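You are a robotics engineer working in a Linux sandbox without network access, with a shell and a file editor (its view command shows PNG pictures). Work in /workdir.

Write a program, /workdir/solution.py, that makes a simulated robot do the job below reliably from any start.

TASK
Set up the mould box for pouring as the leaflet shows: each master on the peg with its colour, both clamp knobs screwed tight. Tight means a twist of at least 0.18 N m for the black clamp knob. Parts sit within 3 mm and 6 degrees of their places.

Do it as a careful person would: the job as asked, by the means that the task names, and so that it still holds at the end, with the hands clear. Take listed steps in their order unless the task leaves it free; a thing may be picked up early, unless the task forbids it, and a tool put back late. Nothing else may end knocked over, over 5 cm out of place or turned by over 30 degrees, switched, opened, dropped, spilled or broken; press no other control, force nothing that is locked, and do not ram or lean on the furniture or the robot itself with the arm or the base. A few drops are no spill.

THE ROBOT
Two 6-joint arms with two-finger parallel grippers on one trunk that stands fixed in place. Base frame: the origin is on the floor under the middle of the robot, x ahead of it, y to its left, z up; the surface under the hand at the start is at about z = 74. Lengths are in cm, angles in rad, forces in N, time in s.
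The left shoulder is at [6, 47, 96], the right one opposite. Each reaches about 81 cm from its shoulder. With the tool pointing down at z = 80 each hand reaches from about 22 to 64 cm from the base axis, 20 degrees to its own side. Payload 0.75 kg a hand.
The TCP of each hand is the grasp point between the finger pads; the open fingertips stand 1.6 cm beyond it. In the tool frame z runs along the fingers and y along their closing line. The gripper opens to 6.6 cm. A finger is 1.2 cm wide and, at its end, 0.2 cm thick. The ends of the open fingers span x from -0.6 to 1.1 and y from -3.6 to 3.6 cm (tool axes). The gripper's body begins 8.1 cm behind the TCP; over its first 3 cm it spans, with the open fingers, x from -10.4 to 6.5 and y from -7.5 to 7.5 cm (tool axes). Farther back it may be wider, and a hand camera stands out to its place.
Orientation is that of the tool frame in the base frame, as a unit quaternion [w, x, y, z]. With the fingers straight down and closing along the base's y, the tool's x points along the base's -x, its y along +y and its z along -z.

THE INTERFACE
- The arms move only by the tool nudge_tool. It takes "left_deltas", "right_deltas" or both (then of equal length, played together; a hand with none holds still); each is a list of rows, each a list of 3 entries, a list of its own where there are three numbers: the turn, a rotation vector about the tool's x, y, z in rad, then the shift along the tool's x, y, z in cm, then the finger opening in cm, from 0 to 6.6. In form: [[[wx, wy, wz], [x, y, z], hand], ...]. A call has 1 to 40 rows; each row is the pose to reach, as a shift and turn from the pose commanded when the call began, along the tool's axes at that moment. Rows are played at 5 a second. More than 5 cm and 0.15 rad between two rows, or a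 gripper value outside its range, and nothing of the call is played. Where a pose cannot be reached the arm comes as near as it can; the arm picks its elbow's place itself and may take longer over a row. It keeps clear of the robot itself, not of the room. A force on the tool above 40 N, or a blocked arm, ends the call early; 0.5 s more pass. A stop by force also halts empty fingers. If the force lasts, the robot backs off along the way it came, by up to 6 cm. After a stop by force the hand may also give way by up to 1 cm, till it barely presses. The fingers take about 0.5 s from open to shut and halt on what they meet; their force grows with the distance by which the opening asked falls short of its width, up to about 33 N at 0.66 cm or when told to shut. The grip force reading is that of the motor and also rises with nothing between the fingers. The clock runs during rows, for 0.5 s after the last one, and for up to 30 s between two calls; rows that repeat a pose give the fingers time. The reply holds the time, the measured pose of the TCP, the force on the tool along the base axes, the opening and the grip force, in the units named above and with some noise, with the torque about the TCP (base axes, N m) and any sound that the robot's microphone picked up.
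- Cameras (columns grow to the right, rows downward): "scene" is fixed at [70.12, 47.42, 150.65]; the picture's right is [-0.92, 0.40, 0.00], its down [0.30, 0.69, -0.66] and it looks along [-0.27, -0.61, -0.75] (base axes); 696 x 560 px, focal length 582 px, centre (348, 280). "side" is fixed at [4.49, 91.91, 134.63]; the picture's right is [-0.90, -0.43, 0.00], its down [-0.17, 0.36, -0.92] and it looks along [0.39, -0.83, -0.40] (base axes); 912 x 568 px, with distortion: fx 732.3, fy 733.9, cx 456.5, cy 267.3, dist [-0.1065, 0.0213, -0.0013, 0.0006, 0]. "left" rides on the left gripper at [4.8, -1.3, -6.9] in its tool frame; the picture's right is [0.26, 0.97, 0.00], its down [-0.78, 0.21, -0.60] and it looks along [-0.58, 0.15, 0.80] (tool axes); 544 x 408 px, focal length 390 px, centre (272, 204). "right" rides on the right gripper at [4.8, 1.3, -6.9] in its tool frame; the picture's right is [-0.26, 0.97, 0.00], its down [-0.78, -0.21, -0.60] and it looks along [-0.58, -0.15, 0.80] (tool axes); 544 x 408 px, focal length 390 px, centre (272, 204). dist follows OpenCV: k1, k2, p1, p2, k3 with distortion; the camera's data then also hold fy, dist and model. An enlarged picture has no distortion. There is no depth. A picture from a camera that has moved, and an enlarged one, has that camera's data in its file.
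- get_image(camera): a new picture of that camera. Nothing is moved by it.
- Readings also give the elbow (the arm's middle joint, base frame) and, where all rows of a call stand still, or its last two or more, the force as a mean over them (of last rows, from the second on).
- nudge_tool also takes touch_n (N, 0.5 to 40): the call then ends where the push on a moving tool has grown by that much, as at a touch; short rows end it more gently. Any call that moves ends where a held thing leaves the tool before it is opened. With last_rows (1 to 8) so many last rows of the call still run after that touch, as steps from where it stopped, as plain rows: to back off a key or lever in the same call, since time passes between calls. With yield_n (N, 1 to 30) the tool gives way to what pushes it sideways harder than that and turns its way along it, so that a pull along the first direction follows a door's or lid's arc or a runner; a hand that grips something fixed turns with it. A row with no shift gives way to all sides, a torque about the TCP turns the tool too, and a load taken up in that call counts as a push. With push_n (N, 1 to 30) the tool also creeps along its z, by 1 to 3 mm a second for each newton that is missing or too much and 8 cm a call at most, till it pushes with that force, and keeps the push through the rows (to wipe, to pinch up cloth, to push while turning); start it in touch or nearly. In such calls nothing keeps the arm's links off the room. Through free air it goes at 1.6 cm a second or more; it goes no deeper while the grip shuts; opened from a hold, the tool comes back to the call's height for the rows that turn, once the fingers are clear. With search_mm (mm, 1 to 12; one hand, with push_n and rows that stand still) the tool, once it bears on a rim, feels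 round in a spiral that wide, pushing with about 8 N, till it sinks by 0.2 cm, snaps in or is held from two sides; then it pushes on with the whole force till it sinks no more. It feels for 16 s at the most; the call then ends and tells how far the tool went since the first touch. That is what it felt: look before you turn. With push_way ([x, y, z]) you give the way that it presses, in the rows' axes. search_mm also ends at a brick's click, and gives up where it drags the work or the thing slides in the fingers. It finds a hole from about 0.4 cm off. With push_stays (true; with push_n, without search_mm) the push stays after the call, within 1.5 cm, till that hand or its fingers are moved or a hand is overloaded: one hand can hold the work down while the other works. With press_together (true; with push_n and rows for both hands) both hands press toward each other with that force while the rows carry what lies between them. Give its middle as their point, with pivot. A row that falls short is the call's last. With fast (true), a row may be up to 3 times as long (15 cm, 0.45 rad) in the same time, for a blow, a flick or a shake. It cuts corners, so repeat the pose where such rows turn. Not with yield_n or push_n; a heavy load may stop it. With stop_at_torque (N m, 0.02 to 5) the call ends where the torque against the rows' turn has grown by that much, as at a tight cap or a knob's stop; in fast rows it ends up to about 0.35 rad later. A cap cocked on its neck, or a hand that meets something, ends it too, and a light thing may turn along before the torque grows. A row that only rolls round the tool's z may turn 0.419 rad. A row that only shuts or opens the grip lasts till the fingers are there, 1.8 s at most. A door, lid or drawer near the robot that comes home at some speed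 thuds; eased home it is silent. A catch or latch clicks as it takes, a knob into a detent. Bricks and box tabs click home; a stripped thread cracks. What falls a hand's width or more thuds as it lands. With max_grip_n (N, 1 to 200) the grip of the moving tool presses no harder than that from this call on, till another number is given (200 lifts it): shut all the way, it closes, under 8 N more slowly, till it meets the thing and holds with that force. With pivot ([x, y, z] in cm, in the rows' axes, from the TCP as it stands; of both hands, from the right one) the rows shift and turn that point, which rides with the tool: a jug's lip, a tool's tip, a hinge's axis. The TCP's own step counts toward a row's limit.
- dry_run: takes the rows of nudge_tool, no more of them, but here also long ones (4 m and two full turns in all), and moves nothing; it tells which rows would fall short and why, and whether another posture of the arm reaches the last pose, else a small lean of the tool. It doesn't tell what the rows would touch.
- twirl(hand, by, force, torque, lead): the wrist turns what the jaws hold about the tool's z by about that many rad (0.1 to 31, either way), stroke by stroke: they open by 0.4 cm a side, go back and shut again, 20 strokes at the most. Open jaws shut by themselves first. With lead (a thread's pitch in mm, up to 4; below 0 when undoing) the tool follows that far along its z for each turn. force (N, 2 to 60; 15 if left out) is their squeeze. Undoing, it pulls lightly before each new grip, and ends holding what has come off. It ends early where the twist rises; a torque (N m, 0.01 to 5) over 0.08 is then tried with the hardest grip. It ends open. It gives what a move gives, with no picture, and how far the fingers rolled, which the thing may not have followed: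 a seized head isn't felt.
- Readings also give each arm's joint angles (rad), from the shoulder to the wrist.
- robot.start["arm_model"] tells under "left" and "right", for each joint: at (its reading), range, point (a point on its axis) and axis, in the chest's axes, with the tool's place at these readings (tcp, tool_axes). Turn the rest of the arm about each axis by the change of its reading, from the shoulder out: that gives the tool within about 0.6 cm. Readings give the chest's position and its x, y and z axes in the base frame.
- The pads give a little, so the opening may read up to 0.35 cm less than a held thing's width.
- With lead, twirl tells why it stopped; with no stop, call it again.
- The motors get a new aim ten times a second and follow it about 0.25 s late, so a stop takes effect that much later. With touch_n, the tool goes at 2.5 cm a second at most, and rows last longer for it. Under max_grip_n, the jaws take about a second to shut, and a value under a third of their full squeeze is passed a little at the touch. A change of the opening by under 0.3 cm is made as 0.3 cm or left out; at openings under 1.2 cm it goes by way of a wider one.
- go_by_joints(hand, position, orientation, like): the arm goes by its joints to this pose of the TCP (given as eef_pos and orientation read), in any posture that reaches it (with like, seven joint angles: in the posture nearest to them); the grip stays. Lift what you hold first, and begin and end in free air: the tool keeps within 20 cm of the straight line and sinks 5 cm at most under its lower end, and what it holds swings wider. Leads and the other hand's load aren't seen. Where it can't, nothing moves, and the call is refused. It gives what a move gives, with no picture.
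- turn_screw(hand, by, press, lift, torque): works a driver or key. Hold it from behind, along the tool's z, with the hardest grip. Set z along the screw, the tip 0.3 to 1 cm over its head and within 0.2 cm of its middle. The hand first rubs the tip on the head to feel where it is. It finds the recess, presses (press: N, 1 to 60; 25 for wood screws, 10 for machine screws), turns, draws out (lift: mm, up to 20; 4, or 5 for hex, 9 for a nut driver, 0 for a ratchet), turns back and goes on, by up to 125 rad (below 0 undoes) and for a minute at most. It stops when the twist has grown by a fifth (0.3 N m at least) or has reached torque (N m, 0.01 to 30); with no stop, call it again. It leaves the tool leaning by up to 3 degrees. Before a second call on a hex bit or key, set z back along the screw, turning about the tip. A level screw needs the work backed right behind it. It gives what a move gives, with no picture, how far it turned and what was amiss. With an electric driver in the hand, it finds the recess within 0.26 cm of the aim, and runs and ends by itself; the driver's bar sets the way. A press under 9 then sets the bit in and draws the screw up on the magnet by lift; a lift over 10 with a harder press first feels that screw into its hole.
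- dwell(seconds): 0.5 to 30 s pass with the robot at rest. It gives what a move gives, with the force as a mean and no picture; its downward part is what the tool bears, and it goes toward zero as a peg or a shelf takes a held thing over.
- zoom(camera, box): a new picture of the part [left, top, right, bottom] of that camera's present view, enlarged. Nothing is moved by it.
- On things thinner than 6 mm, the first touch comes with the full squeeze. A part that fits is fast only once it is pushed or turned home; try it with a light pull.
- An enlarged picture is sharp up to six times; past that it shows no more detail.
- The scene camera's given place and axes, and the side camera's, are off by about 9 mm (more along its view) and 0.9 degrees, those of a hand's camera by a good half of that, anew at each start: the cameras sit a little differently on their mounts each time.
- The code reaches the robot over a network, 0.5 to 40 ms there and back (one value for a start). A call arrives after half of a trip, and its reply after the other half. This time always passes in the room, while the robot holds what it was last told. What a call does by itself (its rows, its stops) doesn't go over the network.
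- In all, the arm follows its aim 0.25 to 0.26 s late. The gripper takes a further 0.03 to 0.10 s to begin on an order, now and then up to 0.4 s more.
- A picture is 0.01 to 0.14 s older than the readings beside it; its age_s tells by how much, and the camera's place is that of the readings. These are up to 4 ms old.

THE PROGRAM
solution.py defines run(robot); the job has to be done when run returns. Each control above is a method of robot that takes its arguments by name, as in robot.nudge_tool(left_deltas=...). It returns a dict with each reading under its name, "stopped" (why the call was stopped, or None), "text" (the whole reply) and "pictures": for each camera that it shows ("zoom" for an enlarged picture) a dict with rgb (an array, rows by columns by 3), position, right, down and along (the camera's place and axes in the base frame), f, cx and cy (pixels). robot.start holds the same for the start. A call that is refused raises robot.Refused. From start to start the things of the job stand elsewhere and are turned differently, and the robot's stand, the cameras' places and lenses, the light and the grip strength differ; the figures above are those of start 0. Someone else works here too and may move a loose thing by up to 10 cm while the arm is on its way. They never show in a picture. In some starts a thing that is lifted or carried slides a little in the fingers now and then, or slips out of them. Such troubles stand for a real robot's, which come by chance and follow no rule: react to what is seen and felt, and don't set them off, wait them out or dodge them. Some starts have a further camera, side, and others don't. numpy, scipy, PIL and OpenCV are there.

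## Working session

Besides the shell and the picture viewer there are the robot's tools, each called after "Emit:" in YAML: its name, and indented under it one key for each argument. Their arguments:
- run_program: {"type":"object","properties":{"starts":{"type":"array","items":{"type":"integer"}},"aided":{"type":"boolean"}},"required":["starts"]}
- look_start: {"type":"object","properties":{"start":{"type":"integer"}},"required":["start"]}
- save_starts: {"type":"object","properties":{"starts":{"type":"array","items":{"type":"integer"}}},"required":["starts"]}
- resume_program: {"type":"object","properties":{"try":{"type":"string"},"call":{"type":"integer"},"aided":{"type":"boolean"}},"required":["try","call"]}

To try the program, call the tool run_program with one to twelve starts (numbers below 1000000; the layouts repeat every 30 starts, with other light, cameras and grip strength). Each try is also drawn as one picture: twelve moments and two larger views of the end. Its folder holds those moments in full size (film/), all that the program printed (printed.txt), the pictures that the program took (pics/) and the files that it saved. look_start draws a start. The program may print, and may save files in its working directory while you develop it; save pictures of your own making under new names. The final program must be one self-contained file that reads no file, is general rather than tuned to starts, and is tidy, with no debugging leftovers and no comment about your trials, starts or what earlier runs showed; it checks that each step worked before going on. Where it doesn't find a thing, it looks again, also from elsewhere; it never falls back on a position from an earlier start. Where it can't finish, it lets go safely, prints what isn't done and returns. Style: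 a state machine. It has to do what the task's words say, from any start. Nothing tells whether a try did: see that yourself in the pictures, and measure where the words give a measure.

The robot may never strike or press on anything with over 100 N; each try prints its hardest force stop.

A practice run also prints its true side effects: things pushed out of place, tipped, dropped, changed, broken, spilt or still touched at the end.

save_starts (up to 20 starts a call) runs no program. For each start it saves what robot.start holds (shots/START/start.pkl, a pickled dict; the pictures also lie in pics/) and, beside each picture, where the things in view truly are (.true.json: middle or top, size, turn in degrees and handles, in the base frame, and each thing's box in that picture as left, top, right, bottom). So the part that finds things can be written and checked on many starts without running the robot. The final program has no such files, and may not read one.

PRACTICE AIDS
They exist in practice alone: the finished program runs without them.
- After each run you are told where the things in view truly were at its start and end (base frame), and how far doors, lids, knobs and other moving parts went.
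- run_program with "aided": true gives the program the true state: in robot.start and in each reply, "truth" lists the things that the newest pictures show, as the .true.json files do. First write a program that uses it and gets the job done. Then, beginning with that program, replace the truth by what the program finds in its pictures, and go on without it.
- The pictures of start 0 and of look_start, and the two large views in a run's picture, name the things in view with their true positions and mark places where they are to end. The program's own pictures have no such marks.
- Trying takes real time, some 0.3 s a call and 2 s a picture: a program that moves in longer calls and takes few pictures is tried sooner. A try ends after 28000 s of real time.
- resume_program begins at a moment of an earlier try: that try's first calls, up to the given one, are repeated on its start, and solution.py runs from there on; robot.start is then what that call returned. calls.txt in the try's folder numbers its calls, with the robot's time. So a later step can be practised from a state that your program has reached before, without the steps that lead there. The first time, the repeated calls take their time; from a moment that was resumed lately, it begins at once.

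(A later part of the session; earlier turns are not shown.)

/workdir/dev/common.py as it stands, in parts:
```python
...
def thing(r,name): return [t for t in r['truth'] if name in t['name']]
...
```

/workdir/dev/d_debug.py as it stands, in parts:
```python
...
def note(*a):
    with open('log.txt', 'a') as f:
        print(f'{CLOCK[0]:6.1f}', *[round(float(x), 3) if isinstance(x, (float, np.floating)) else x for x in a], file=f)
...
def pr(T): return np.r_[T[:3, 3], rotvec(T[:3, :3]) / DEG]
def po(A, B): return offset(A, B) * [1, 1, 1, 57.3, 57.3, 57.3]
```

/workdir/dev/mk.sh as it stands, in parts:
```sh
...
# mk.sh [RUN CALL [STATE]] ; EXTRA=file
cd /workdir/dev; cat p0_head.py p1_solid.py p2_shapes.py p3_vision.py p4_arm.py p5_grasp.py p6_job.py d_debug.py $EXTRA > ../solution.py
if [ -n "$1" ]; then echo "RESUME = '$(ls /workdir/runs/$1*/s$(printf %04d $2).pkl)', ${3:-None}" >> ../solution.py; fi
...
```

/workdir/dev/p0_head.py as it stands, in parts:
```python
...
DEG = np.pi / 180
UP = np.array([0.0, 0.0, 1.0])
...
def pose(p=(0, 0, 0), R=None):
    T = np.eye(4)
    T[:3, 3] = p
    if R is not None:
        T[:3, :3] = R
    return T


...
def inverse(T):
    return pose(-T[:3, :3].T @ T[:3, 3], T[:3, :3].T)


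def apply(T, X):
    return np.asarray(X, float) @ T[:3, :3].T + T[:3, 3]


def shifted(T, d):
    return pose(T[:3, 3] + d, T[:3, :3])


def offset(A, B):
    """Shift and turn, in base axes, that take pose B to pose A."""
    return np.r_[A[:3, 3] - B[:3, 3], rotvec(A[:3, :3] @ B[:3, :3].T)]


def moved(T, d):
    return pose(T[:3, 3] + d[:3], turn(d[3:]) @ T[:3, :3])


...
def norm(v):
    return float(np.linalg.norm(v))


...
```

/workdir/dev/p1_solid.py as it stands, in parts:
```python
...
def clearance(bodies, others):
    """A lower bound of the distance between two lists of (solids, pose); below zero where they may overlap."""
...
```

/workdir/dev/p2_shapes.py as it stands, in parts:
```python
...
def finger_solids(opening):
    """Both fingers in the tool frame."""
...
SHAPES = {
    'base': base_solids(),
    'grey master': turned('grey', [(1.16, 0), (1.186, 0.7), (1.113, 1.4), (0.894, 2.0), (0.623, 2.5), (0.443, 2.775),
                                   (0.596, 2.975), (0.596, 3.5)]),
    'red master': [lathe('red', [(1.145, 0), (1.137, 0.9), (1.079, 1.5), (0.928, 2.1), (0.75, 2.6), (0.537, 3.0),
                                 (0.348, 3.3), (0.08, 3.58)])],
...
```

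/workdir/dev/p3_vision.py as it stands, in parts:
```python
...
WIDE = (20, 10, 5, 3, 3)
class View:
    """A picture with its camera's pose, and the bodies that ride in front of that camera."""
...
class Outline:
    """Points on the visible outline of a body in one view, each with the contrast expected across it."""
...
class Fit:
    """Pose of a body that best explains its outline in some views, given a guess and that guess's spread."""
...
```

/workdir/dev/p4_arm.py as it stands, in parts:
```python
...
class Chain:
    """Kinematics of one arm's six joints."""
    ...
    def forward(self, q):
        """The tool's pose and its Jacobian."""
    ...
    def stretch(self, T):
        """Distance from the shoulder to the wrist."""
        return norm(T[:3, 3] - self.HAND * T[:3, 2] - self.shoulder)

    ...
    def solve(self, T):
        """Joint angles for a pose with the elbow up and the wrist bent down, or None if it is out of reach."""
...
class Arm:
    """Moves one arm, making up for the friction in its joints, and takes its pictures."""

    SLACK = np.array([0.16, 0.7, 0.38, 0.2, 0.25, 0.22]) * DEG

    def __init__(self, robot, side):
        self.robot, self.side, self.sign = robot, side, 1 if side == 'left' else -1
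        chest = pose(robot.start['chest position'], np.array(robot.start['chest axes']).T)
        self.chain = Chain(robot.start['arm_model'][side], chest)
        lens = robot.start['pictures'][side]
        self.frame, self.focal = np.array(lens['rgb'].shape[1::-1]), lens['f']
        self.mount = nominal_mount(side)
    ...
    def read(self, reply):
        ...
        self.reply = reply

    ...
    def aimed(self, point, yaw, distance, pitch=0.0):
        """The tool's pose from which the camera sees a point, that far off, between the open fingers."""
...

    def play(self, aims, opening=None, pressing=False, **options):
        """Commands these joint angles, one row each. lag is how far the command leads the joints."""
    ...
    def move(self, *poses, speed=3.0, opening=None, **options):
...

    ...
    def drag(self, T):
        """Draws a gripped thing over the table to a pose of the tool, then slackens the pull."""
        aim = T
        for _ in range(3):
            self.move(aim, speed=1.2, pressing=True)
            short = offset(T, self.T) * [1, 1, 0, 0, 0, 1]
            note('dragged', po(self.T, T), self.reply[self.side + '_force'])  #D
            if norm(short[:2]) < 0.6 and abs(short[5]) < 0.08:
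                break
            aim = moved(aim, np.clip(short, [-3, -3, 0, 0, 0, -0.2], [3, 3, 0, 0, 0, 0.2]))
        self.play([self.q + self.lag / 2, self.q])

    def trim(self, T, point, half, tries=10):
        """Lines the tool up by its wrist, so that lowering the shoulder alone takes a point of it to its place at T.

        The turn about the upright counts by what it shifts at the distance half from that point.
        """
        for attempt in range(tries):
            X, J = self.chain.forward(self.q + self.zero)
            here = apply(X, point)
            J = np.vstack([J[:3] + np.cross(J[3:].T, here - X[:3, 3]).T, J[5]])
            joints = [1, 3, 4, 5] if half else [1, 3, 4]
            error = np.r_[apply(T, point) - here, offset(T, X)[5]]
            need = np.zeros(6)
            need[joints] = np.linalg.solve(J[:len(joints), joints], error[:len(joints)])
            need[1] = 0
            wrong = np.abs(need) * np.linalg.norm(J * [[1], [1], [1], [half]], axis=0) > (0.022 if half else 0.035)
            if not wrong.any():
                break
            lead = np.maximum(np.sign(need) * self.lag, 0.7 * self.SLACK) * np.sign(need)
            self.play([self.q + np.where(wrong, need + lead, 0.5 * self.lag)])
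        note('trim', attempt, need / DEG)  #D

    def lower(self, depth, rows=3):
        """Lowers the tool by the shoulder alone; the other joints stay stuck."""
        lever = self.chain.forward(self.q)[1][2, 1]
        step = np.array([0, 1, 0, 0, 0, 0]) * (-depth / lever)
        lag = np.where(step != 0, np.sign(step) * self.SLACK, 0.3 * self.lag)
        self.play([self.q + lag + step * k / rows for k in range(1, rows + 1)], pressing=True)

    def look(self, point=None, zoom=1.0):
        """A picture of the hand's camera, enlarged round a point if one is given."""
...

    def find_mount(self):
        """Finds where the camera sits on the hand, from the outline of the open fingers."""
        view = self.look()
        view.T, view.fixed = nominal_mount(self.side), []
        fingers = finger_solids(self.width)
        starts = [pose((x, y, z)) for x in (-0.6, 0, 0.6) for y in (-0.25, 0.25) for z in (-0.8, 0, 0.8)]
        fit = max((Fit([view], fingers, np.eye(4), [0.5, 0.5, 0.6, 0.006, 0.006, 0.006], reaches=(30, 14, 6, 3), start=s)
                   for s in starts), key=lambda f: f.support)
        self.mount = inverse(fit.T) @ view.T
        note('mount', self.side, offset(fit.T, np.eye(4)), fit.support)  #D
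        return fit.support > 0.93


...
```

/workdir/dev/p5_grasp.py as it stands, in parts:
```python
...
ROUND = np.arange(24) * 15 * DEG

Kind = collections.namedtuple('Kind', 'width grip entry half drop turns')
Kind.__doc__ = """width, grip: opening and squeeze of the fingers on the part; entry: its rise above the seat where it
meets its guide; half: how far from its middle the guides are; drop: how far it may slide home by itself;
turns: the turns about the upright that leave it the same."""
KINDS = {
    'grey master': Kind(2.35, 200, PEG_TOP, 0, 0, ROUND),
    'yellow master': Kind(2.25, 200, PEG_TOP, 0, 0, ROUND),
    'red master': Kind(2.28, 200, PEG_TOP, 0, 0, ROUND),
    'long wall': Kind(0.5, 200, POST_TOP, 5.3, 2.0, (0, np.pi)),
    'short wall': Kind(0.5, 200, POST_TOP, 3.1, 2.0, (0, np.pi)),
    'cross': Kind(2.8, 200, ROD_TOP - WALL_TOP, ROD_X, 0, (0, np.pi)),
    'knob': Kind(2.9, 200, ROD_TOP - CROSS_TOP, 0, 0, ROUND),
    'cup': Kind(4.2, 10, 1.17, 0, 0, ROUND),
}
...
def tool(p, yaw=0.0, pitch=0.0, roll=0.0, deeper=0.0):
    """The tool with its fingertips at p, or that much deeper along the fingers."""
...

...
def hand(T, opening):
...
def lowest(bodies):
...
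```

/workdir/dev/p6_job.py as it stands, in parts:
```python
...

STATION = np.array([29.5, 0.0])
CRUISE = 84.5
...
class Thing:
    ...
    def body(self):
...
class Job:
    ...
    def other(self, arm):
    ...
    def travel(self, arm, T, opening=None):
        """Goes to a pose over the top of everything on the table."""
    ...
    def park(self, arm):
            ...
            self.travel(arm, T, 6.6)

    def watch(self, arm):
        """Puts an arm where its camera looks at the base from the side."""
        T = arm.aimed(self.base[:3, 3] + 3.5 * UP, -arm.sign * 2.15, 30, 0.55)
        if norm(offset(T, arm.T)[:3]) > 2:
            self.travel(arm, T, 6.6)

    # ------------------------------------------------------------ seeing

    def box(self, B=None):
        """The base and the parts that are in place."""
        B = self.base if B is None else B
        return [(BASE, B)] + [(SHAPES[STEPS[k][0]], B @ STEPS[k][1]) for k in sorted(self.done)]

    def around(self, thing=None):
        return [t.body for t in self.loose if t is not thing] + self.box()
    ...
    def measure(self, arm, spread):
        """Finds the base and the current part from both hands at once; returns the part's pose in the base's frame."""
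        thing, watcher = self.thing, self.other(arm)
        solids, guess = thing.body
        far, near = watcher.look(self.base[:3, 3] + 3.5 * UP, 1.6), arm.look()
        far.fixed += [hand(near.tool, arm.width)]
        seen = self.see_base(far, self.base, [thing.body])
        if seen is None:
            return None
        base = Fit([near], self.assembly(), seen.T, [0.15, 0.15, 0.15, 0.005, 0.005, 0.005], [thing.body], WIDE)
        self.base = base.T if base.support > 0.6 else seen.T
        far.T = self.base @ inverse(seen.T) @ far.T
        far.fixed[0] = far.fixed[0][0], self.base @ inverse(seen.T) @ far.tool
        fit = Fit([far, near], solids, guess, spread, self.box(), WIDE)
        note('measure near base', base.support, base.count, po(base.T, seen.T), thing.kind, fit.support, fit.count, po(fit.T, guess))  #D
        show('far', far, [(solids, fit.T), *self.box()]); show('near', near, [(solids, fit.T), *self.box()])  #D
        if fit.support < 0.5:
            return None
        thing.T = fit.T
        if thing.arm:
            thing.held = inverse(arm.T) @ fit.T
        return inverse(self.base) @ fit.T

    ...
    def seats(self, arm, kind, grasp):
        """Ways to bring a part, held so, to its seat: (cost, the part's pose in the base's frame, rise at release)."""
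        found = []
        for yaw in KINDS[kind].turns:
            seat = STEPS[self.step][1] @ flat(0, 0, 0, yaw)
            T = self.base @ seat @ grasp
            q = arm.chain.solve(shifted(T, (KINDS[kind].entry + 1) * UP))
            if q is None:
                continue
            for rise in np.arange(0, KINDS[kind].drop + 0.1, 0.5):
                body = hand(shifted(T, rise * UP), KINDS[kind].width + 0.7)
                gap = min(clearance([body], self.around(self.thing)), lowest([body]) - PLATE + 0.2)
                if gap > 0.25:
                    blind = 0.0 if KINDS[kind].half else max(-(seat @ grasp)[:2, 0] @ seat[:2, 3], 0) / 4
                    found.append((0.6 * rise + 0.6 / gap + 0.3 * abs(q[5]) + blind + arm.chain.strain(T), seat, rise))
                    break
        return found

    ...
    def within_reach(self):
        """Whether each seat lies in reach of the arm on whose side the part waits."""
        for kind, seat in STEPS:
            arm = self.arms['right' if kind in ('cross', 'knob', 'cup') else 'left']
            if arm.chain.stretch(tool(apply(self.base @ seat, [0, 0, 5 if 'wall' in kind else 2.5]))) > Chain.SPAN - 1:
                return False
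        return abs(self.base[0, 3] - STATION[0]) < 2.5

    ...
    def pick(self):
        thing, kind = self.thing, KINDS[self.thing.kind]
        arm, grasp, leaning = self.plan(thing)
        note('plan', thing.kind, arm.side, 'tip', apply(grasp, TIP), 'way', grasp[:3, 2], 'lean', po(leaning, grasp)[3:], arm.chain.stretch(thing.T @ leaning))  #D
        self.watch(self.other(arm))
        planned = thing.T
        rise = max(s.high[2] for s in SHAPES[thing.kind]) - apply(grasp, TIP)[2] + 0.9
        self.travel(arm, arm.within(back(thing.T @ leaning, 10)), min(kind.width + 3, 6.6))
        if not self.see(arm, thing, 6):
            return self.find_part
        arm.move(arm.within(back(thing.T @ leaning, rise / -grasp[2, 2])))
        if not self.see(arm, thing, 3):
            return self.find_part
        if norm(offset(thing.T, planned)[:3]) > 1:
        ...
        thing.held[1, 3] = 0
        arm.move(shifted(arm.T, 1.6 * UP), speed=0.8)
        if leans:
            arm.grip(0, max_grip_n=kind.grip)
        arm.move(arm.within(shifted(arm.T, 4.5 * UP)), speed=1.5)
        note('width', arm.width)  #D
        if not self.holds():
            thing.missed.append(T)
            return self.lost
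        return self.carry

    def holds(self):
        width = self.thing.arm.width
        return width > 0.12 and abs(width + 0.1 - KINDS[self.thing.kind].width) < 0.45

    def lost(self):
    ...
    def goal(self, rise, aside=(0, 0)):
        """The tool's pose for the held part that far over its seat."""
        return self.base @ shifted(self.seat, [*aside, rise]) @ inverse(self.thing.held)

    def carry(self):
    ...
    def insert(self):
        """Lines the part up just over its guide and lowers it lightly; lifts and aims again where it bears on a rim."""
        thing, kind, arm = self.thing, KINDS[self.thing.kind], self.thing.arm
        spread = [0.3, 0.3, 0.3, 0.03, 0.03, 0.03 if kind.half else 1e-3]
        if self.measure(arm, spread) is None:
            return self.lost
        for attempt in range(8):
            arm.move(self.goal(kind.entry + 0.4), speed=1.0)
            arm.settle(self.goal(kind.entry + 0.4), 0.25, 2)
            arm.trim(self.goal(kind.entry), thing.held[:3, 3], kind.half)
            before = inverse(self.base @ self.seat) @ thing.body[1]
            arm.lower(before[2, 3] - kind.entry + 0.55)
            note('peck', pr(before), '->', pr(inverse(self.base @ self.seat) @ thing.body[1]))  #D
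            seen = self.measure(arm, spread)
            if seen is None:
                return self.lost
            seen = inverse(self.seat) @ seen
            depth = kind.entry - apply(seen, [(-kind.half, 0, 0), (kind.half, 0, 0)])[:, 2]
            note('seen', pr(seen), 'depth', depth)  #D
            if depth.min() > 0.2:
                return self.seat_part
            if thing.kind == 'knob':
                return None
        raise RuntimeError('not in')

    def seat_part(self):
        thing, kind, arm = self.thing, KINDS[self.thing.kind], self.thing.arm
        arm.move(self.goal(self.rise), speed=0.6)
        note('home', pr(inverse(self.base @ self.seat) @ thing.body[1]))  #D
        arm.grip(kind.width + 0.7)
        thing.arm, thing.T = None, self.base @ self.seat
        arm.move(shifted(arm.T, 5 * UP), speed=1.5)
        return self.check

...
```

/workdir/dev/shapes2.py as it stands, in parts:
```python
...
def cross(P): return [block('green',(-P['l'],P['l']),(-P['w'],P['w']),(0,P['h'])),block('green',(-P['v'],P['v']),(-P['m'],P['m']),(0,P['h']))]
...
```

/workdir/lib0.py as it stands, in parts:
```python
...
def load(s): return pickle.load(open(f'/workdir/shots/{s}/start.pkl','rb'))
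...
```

```bash
cd /workdir; cat dev/plot.py; python3 - <<'E'
import pickle,numpy as np,cv2
np.set_printoptions(precision=2,suppress=True,linewidth=200)
o=pickle.load(open('/workdir/runs/018_start2/fr.pkl','rb'))
for k,r in o.items():
    r=np.array(r)*57.3; e=r[:,1]-r[:,0]; print(k,'mean',e.mean(0),'sd',e.std(0))
r=np.array(o['stairs'])*57.3; ims=[]
for j in range(6):
    im=np.full((330,520,3),255,np.uint8); c=r[:,0,j]-r[0,0,j]; q=r[:,1,j]-r[0,0,j]
    for s,col in ((c,(200,0,0)),(q,(0,0,255))):
        P=np.c_[np.arange(len(s))*8+5,165-s*80].astype(np.int32); cv2.polylines(im,[P],False,col,1)
        for p in P: cv2.circle(im,tuple(p),2,col,-1)
    cv2.putText(im,f'j{j}',(5,20),0,.6,(0,0,0),1); ims.append(im)
cv2.imwrite('pics/a.png',np.vstack([np.hstack(ims[:3]),np.hstack(ims[3:])]))
E
```

```text
import cv2,numpy as np
COL=[(0,0,220),(0,150,0),(220,0,0),(0,150,200),(200,0,200),(150,150,0),(0,0,0)]
def plot(series,title='',w=260,h=220,line=False):
    im=np.full((h,w,3),255,np.uint8); X=np.concatenate([s[0] for s in series]); Y=np.concatenate([s[1] for s in series])
    x0,x1,y0,y1=X.min(),X.max()+1e-9,Y.min(),Y.max()+1e-9
    f=lambda x,y:(int(8+(x-x0)/(x1-x0)*(w-16)),int(h-16-(y-y0)/(y1-y0)*(h-44)))
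    cv2.line(im,f(x0,0),f(x1,0),(200,200,200)); cv2.line(im,f(0,y0),f(0,y1),(200,200,200))
    for k,s in enumerate(series):
        pts=[f(x,y) for x,y in zip(*s)]
        for p in pts: cv2.circle(im,p,2 if not line else 1,COL[k%7],-1)
        if line: cv2.polylines(im,[np.array(pts)],False,COL[k%7],1,cv2.LINE_AA)
    cv2.putText(im,f'{title} y[{y0:.2f},{y1:.2f}]',(2,12),0,.42,(0,0,0)); cv2.putText(im,f'x[{x0:.2f},{x1:.2f}]',(2,h-3),0,.42,(0,0,0)); cv2.rectangle(im,(0,0),(w-1,h-1),(0,0,0))
    return im
stairs mean [ 0.08  0.51 -0.29 -0.07  0.23  0.07] sd [0.13 0.75 0.22 0.17 0.24 0.16]
plain mean [ 0.08  0.41 -0.22 -0.01  0.18  0.13] sd [0.14 0.21 0.37 0.17 0.12 0.17]
dither mean [ 0.08  0.59 -0.14  0.05  0.07  0.1 ] sd [0.13 0.31 0.47 0.12 0.25 0.17]
fast mean [ 0.02  0.28  0.1  -0.1   0.11  0.17] sd [0.15 0.3  0.48 0.09 0.31 0.06]
oneway mean [ 0.11  0.25  0.   -0.01  0.38  0.27] sd [0.08 0.16 0.31 0.07 0.19 0.2 ]
slow mean [0.07 0.24 0.18 0.1  0.36 0.25] sd [0.07 0.16 0.24 0.12 0.16 0.15]
```

View /workdir/pics/a.png

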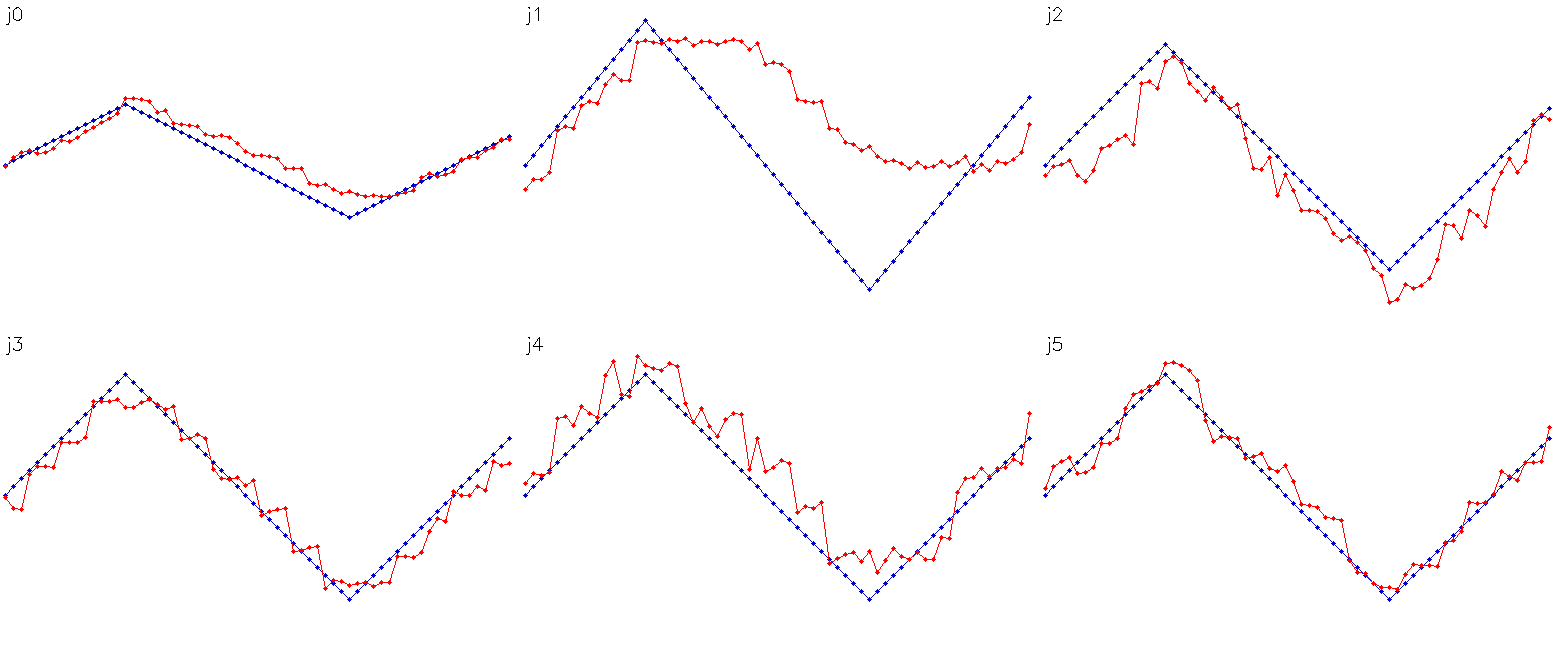

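```bash
cd /workdir/dev; python3 - <<'E'
s=open('p4_arm.py').read()
s=s.replace("SLACK = np.array([0.16, 0.7, 0.38, 0.2, 0.25, 0.22]) * DEG","SLACK = np.array([0.16, 0.75, 0.36, 0.22, 0.3, 0.22]) * DEG")
a=s.index("    def trim(self"); b=s.index("    def lower(self")
s=s[:a]+'''    def trim(self, held, goal, play, half, tries=14):
        """Lines a held part up, so that lowering the shoulder alone takes it to its goal within the given play.

        The turn about the upright counts by what it shifts at the distance half from the part's middle.
        """
        weight = np.zeros((4, 6))
        weight[:2, :3] = goal[:3, :2].T / np.array(play)[:, None]
        weight[2, 2], weight[3, 5] = 1000, half / play[1]
        for attempt in range(tries):
            X, J = self.chain.forward(self.q + self.zero)
            part = X @ held
            J[:3] += np.cross(J[3:].T, part[:3, 3] - X[:3, 3]).T
            J, error = weight @ J, weight @ offset(goal, part)
            left = error - J[:, 1] * error[2] / J[2, 1]
            if np.hypot(left[0], abs(left[1]) + abs(left[3])) < 0.6:
                break
            # The waist moves smoothly and the wrist in jerks, so the wrist is used only where needed.
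            for joints in ([0, 1], [0, 1, 4], [0, 1, 5], [0, 1, 4, 5]):
                need = np.zeros(6)
                need[joints] = np.linalg.lstsq(J[:, joints], error, rcond=None)[0]
                left = error - J @ need
                if np.hypot(left[0], abs(left[1]) + abs(left[3])) < 0.45:
                    break
            need[1] = 0
            way = np.sign(need)
            lead = np.maximum(way * self.lag + np.minimum(np.abs(need), 0.12 * DEG), np.abs(need) + 0.7 * self.SLACK)
            self.play([self.q + np.where(np.abs(need) > 0.015 * DEG, way * lead, 0.5 * self.lag)], pressing=True)
        note('trim', attempt, left)  #D

'''+s[b:]
s=s.replace("aim = moved(aim, np.clip(short, [-3, -3, 0, 0, 0, -0.2], [3, 3, 0, 0, 0, 0.2]))","aim = moved(aim, 0.6 * np.clip(short, [-3, -3, 0, 0, 0, -0.2], [3, 3, 0, 0, 0, 0.2]))")
s=s.replace("""    def find_mount(self):""","""    def preview(self, T, opening):
        \"\"\"What the camera would frame with the tool at T.\"\"\"
        blank = dict(rgb=np.zeros((*self.frame[::-1], 3)), f=self.focal, cx=self.frame[0] / 2, cy=self.frame[1] / 2,
                     position=np.zeros(3), right=[1, 0, 0], down=[0, 1, 0], along=UP)
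        return View(blank, T @ self.mount, [(finger_solids(opening), T)])

    def find_mount(self):""")
open('p4_arm.py','w').write(s)

s=open('p5_grasp.py').read()
s=s.replace("'width grip entry half drop turns'","'width grip entry half play drop turns'")
s=s.replace("half: how far from its middle the guides are; drop","half: how far from its middle the guides are; play: how far off it still enters, along and across; drop")
s=s.replace("PEG_TOP, 0, 0, ROUND","PEG_TOP, 0, (0.12, 0.12), 0, ROUND").replace("5.3, 2.0","5.3, (0.11, 0.075), 2.0").replace("3.1, 2.0","3.1, (0.11, 0.075), 2.0")
s=s.replace("ROD_X, 0, (0, np.pi)","ROD_X, (0.09, 0.09), 0, (0, np.pi)").replace("CROSS_TOP, 0, 0, ROUND","CROSS_TOP, 0, (0.1, 0.1), 0, ROUND").replace("1.17, 0, 0, ROUND","1.17, 0, (0.12, 0.12), 0, ROUND")
open('p5_grasp.py','w').write(s)

s=open('p6_job.py').read()
s=s.replace("STATION = np.array([29.5, 0.0])","STATION = np.array([28.6, -0.3])")
s=s.replace("""            if arm.chain.stretch(tool(apply(self.base @ seat, [0, 0, 5 if 'wall' in kind else 2.5]))) > Chain.SPAN - 1:
                return False
        return abs(self.base[0, 3] - STATION[0]) < 2.5""","""            if arm.chain.stretch(tool(apply(self.base @ seat, [0, 0, 6 if 'wall' in kind else 3]))) > Chain.SPAN - 0.5:
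                return False
        return -1.7 < self.base[0, 3] - STATION[0] < 3""")
a=s.index("    def watch(self"); b=s.index("    # ------------------------------------------------------------ seeing")
s=s[:a]+'''    def watch(self, arm, part, worker):
        """Puts an arm's camera beside the base where it sees most of a part, clear of the hand at work."""
        options = []
        for yaw, pitch in itertools.product((1.0, 1.3, 1.6, 1.9, 2.2, 2.5), (0.35, 0.55)):
            T = arm.aimed(self.base[:3, 3] + 3.5 * UP, -arm.sign * yaw, 30, pitch)
            own = hand(T, 6.6)
            if arm.chain.solve(T) is not None and lowest([own]) > CRUISE and clearance([own], [worker]) > 2.9:
                count = len(Outline(arm.preview(T, 6.6), *part, self.box() + [worker], spacing=2).points)
                options.append((count * (1.2 if norm(offset(T, arm.T)[:3]) < 2 else 1), T))
        T = max(options, key=lambda o: o[0])[1]
        note('watch', [round(o[0]) for o in options])  #D
        if norm(offset(T, arm.T)[:3]) > 2:
            self.travel(arm, T, 6.6)

'''+s[b:]
s=s.replace("0.3 * abs(q[5]) + blind","0.2 * abs(q[5]) + 0.1 * abs(q[5] - arm.q[5]) + blind")
s=s.replace("""        self.watch(self.other(arm))
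        planned""","""        _, seat, _ = min(self.seats(arm, thing.kind, grasp), key=lambda s: s[0])
        entering = self.base @ shifted(seat, kind.entry * UP)
        if norm(arm.T[:2, 3] - self.base[:2, 3]) < 25 and norm(self.other(arm).T[:2, 3] - self.base[:2, 3]) < 12:
            self.park(arm)
        self.watch(self.other(arm), (SHAPES[thing.kind], entering), hand(entering @ grasp, kind.width))
        planned""")
s=s.replace("""            return self.lost
        return self.carry
""","""            return self.lost
        fit = Fit([arm.look()], *thing.body, [0.2, 0.2, 0.2, 0.01, 0.01, 0.02 if kind.half else 1e-3], reaches=WIDE)
        note('in hand', fit.support, fit.count, po(fit.T, thing.body[1]))  #D
        if fit.support > 0.6 and not kind.half:
            thing.held = inverse(arm.T) @ fit.T
        return self.carry
""")
a=s.index("        spread = [0.3, 0.3, 0.3, 0.03, 0.03, 0.03 if kind.half else 1e-3]"); b=s.index("    def seat_part")
s=s[:a]+'''        spread = [0.3, 0.3, 0.3, 0.03, 0.03, 0.03] if kind.half else [0.05, 0.05, 0.05, 0.004, 0.004, 1e-3]
        if self.measure(arm, spread) is None:
            return self.lost
        for attempt in range(14):
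            reach = 0.7 * np.sqrt(attempt) if not kind.half else 0.5 * np.sqrt(attempt - 2) * (attempt % 2) * (attempt > 2)
            aside = np.multiply(kind.play, reach) * [np.cos(2.4 * attempt), np.sin(2.4 * attempt)]
            for _ in range(3):
                arm.move(self.goal(kind.entry + 0.45, aside), speed=1.0)
                if 0.2 < self.progress()[2, 3] - kind.entry < 0.8:
                    break
            arm.trim(thing.held, self.goal(kind.entry, aside) @ thing.held, kind.play, kind.half)
            before = self.progress()
            arm.lower(before[2, 3] - kind.entry + 0.5)
            note('PECK', attempt, aside, pr(before), '->', pr(self.progress()))  #D
            if not kind.half and self.progress()[2, 3] < kind.entry - 0.25:
                return self.seat_part
            if thing.kind == 'knob':
                return None
            if kind.half or attempt % 3 == 2:
                if self.measure(arm, spread) is None:
                    return self.lost
                depth = kind.entry - apply(self.progress(), [(-kind.half, 0, 0), (kind.half, 0, 0)])[:, 2]
                note('SEEN', pr(self.progress()), 'depth', depth)  #D
                if depth.min() > 0.15:
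                    return self.seat_part
        raise RuntimeError('not in')

'''+s[b:]
s=s.replace("reach = 0.7 * np.sqrt(attempt) if not kind.half else 0.5 * np.sqrt(attempt - 2) * (attempt % 2) * (attempt > 2)","reach = 0.7 * np.sqrt(attempt) if not kind.half else 0.5 * np.sqrt(max(attempt - 2, 0)) * (attempt % 2)")
s=s.replace("""        return self.base @ shifted(self.seat, [*aside, rise]) @ inverse(self.thing.held)
""","""        return self.base @ self.seat @ pose([*aside, rise]) @ inverse(self.thing.held)

    def progress(self):
        \"\"\"The current part's pose relative to its seat.\"\"\"
        return inverse(self.base @ self.seat) @ self.thing.body[1]
""")
s=s.replace("note('home', pr(inverse(self.base @ self.seat) @ thing.body[1]))","note('home', pr(self.progress()))")
s=s.replace("        if fit.support < 0.5:\n            return None\n        thing.T","        if fit.support < 0.35:\n            return None\n        thing.T")
open('p6_job.py','w').write(s)
E
grep '==' ../runs/017_start2/log.txt | head -12
```

```text
   0.0 == prepare call 0 cpu 1 v1
   5.4 == find_base call 4 cpu 2 v1
   5.4 == bring_base call 5 cpu 2 v1
  32.9 == bring_base call 23 cpu 4 v3
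  61.1 == bring_base call 39 cpu 6 v5
  84.1 == bring_base call 54 cpu 7 v7
  84.1 == calibrate call 54 cpu 7 v7
 110.7 == next_step call 68 cpu 8 v13
 110.7 == find_part call 68 cpu 8 v13
 110.7 == pick call 69 cpu 8 v13
 123.2 == carry call 79 cpu 10 v15
 135.1 == insert call 83 cpu 10 v15
```

```bash
cd /workdir/dev; wc -l p*.py d_debug.py; cat mk.sh; cat p0_head.py p1_solid.py p2_shapes.py
```

```text
   86 p0_head.py
   81 p1_solid.py
   16 p2_fingers.py
   73 p2_shapes.py
  193 p3_vision.py
  319 p4_arm.py
   36 p4_chain.py
   70 p5_grasp.py
  395 p6_job.py
   13 plot.py
   76 d_debug.py
 1358 total
#!/bin/bash
# mk.sh [RUN CALL [STATE]] ; EXTRA=file
cd /workdir/dev; cat p0_head.py p1_solid.py p2_shapes.py p3_vision.py p4_arm.py p5_grasp.py p6_job.py d_debug.py $EXTRA > ../solution.py
if [ -n "$1" ]; then echo "RESUME = '$(ls /workdir/runs/$1*/s$(printf %04d $2).pkl)', ${3:-None}" >> ../solution.py; fi
python3 -m py_compile ../solution.py
"""Sets up the mould box: masters, long walls, short walls, clamp cross, knobs, pouring cup.

Lengths are in cm, angles in rad, forces in N. Poses are 4 x 4 matrices in the robot's base frame.
"""
import collections
import copy
import functools
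import itertools

import cv2
import numpy as np
from scipy.optimize import least_squares
from scipy.spatial import ConvexHull
from scipy.spatial.transform import Rotation

DEG = np.pi / 180
UP = np.array([0.0, 0.0, 1.0])


# ---------------------------------------------------------------- poses

def turn(vector):
    return cv2.Rodrigues(np.asarray(vector, float))[0]


def rotvec(R):
    return Rotation.from_matrix(R).as_rotvec()


def pose(p=(0, 0, 0), R=None):
    T = np.eye(4)
    T[:3, 3] = p
    if R is not None:
        T[:3, :3] = R
    return T


def flat(x, y, z, yaw=0.0):
    return pose((x, y, z), turn(yaw * UP))


def inverse(T):
    return pose(-T[:3, :3].T @ T[:3, 3], T[:3, :3].T)


def apply(T, X):
    return np.asarray(X, float) @ T[:3, :3].T + T[:3, 3]


def shifted(T, d):
    return pose(T[:3, 3] + d, T[:3, :3])


def offset(A, B):
    """Shift and turn, in base axes, that take pose B to pose A."""
    return np.r_[A[:3, 3] - B[:3, 3], rotvec(A[:3, :3] @ B[:3, :3].T)]


def moved(T, d):
    return pose(T[:3, 3] + d[:3], turn(d[3:]) @ T[:3, :3])


def yaw_of(T):
    return np.arctan2(T[1, 0], T[0, 0])


def level(T, z):
    return flat(T[0, 3], T[1, 3], z, yaw_of(T))


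def tilt_of(T):
    return np.arccos(np.clip(T[2, 2], -1, 1))


def wrap(angle, period=2 * np.pi):
    return (angle + period / 2) % period - period / 2


def norm(v):
    return float(np.linalg.norm(v))


def unit(v):
    return np.asarray(v, float) / (np.linalg.norm(v, axis=-1, keepdims=True) + 1e-12)


# ---------------------------------------------------------------- shapes

# Each material is told from its surroundings by one of two mixes of log R, G, B that rise by about 1 on it.
# Where two materials meet, the one listed first gives the contrast.
CONTRAST = {
    'red': [(1.2, -1.2, 0.0)],
    'blue': [(-1.6, 0.0, 1.6)],
    'green': [(-1.6, 3.2, -1.6)],
    'orange': [(1.1, -0.3, -0.8)],
    'yellow': [(0.0, 1.3, -1.3)],
    'black': [(-0.5, -0.5, -0.5)],
    'finger': [(-0.4, -0.4, -0.4)],
    'grey': [(-1.4, -0.6, 0.2), (-5.5, 0.0, 5.5)],
    'plate': [(-3.2, 0.0, 3.2)],
    'steel': [(0.0, 0.0, 0.0)],
}
MATERIALS = list(CONTRAST)
MIX = np.array([(mixes[0], mixes[-1]) for mixes in CONTRAST.values()], np.float32).transpose(0, 2, 1)
NOTHING = len(MATERIALS)


class Solid:
    """A convex piece of one material. Its outline counts with the given weight."""

    def __init__(self, material, points, weight=1.0):
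        self.material = MATERIALS.index(material)
        self.weight = weight
        self.points = np.asarray(points, float)
        hull = ConvexHull(self.points)
        faces = hull.equations
        i, j = np.nonzero(np.arange(len(faces))[:, None] < hull.neighbors)
        k = hull.neighbors[i, j]
        sharp = (faces[i, :3] * faces[k, :3]).sum(1) < 1 - 1e-8
        i, j, k = i[sharp], j[sharp], k[sharp]
        self.ends = self.points[hull.simplices[i, (j + 1) % 3]], self.points[hull.simplices[i, (j + 2) % 3]]
        self.sides = faces[i], faces[k]
        self.planes = np.unique(faces.round(5), axis=0)
        self.low, self.high = self.points.min(0), self.points.max(0)

    def moved(self, T, weight):
        return Solid(MATERIALS[self.material], apply(T, self.points), self.weight * weight)

    def height(self, points):
        """How far all these points lie outside one and the same face."""
        return (points @ self.planes[:, :3].T + self.planes[:, 3]).min(0).max()

    def distance(self, origin, rays):
        """How far along each ray the solid begins; infinite where the ray misses it."""
        height = self.planes[:, :3] @ origin + self.planes[:, 3]
        slope = rays @ self.planes[:, :3].T
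        t = -height / np.where(np.abs(slope) < 1e-12, 1e-12, slope)
        enter = np.where(slope < 0, t, 0).max(1)
        leave = np.where(slope >= 0, t, np.inf).min(1)
        return np.where(enter < leave, enter, np.inf)


def clearance(bodies, others):
    """A lower bound of the distance between two lists of (solids, pose); below zero where they may overlap."""
    least = 3.0
    for solids, A in bodies:
        for obstacles, B in others:
            T = inverse(B) @ A
            for a in solids:
                points = apply(T, a.points)
                low, high = points.min(0), points.max(0)
                for b in obstacles:
                    gap = max((low - b.high).max(), (b.low - high).max())
                    if gap < least:
                        least = min(least, max(gap, b.height(points), a.height(apply(inverse(T), b.points))))
    return least


def block(material, xs, ys, zs, weight=1.0):
    return Solid(material, [(x, y, z) for x in xs for y in ys for z in zs], weight)


def lathe(material, profile, x=0.0, y=0.0, weight=1.0, facets=32):
    angles = np.arange(facets) * 2 * np.pi / facets
    return Solid(material, [(x + r * np.cos(a), y + r * np.sin(a), z) for r, z in profile for a in angles], weight)


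def turned(material, profile, **options):
    """A body of revolution that need not be convex, as a stack of frustums."""
    return [lathe(material, pair, **options) for pair in zip(profile, profile[1:])]


@functools.lru_cache(maxsize=None)
def finger_solids(opening):
    """Both fingers in the tool frame."""
    blade = [(-0.065, 0, 1.6), (0.925, 0, 1.6), (-0.065, 0.177, 1.6), (0.925, 0.177, 1.6),
             (-2.3, 0.62, -4.5), (2.62, 0.62, -4.5), (-2.01, 2.5, -4.5), (2.1, 2.904, -4.5)]
    root = [(x, y, z) for x, z in ((-1.8, -3.3), (2.1, -3.3), (-2.7, -6.5), (3.1, -4.6), (3.1, -6.5)) for y in (0.85, 2.9)]
    return [Solid('finger', [(x, side * (y + opening / 2), z) for x, y, z in points], weight)
            for side in (-1, 1) for points, weight in ((blade, 1.0), (root, 0.0))]


HAND_BODY = [block('finger', (-3.2, 6.0), (-7.5, 7.5), (-15, -8.1)), block('finger', (-10.6, -3.2), (-2.6, 2.6), (-15, -8.1)),
             block('finger', (3.8, 6.5), (-2.4, 2.4), (-9, -6.2))]


def nominal_mount(side):
    """The hand camera's pose in the tool frame, as built."""
    s = 1 if side == 'left' else -1
    axes = np.array([[0.2563 * s, -0.7757, -0.5767], [0.9666, 0.2057 * s, 0.1529 * s], [0, -0.5966, 0.8025]])
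    return pose((4.8, -1.29 * s, -6.95), Rotation.from_matrix(axes).as_matrix())


# The base's frame: origin in the middle of the plate's top, x from the grey peg to the yellow one.
TABLE, TRAY, PLATE = 74.0, 74.4, 75.4
PEG_X, PEG_TOP, POST_TOP, WALL_TOP = 3.42, 0.92, 4.44, 5.2
ROD_X, ROD_TOP, CROSS_TOP = 8.45, 7.4, 6.0
LONG_SLOT, SHORT_SLOT = 3.83, 6.045


def base_solids():
    solids = [block('plate', (-10.32, 10.32), (-6.6, 6.6), (-0.02, 0), 0.3),
              lathe('red', [(1.44, 0), (1.44, 0.05)]), lathe('yellow', [(1.44, 0), (1.44, 0.05)], PEG_X)]
    post = [((4.975, 5.726), (2.762, 3.504)), ((4.975, 6.82), (4.156, 4.604)),
            ((6.364, 6.82), (2.762, 4.604)), ((5.567, 6.82), (3.35, 4.604))]
    for sx in (-1, 1):
        for sy in (-1, 1):
            solids += [block('black', np.multiply(xs, sx), np.multiply(ys, sy), (0, POST_TOP)) for xs, ys in post]
        solids += [lathe('steel', [(0.5, 0), (0.5, WALL_TOP)], sx * ROD_X, weight=0, facets=12),
                   lathe('steel', [(0.3, WALL_TOP), (0.3, ROD_TOP)], sx * ROD_X, weight=0, facets=12)]
    return solids + [lathe('steel', [(0.4, 0), (0.4, PEG_TOP)], x, weight=0, facets=12) for x in (-PEG_X, 0, PEG_X)]


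def knob_solids():
    lobe = [(-0.4, 1.316), (-0.22, 1.414), (-0.08, 1.482), (0.08, 1.482), (0.22, 1.414), (0.4, 1.316)]
    solids = [lathe('black', [(1.22, 0), (1.22, 0.65)]), lathe('black', [(1.28, 0.65), (1.28, 1.55)])]
    for k in range(3):
        ring = [(r * np.cos(a + n * np.pi / 3), r * np.sin(a + n * np.pi / 3)) for n in (k, k + 3) for a, r in lobe]
        solids.append(Solid('black', [(x, y, z) for x, y in ring for z in (0.65, 1.55)]))
    return solids


# A part's frame: origin in the middle of its underside, z up, x along its length.
SHAPES = {
    'base': base_solids(),
    'grey master': turned('grey', [(1.16, 0), (1.186, 0.7), (1.113, 1.4), (0.894, 2.0), (0.623, 2.5), (0.443, 2.775),
                                   (0.596, 2.975), (0.596, 3.5)]),
    'red master': [lathe('red', [(1.145, 0), (1.137, 0.9), (1.079, 1.5), (0.928, 2.1), (0.75, 2.6), (0.537, 3.0),
                                 (0.348, 3.3), (0.08, 3.58)])],
    'yellow master': [lathe('yellow', [(0.91, 0), (0.91, 0.55)]),
                      lathe('yellow', [(0.91, 0.5), (1.121, 0.751), (1.121, 2.59), (0.988, 3.0), (0.72, 3.3), (0.3, 3.5)])],
    'long wall': [block('blue', (-5.45, 5.45), (-0.25, 0.25), (0, WALL_TOP))],
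    'short wall': [block('blue', (-3.24, 3.24), (-0.25, 0.25), (0, WALL_TOP))],
    'cross': [block('green', (-9.72, 9.72), (-1.4, 1.4), (0, 0.78)), block('green', (-1.09, 1.09), (-4.41, 4.41), (0, 0.78))],
    'knob': knob_solids(),
    'cup': [lathe('orange', [(0.75, 0), (0.75, 1.17)]), lathe('orange', [(1.34, 1.17), (1.34, 1.49)]),
            lathe('orange', [(1.34, 1.49), (2.097, 2.645), (2.097, 3.6)])],
}
```

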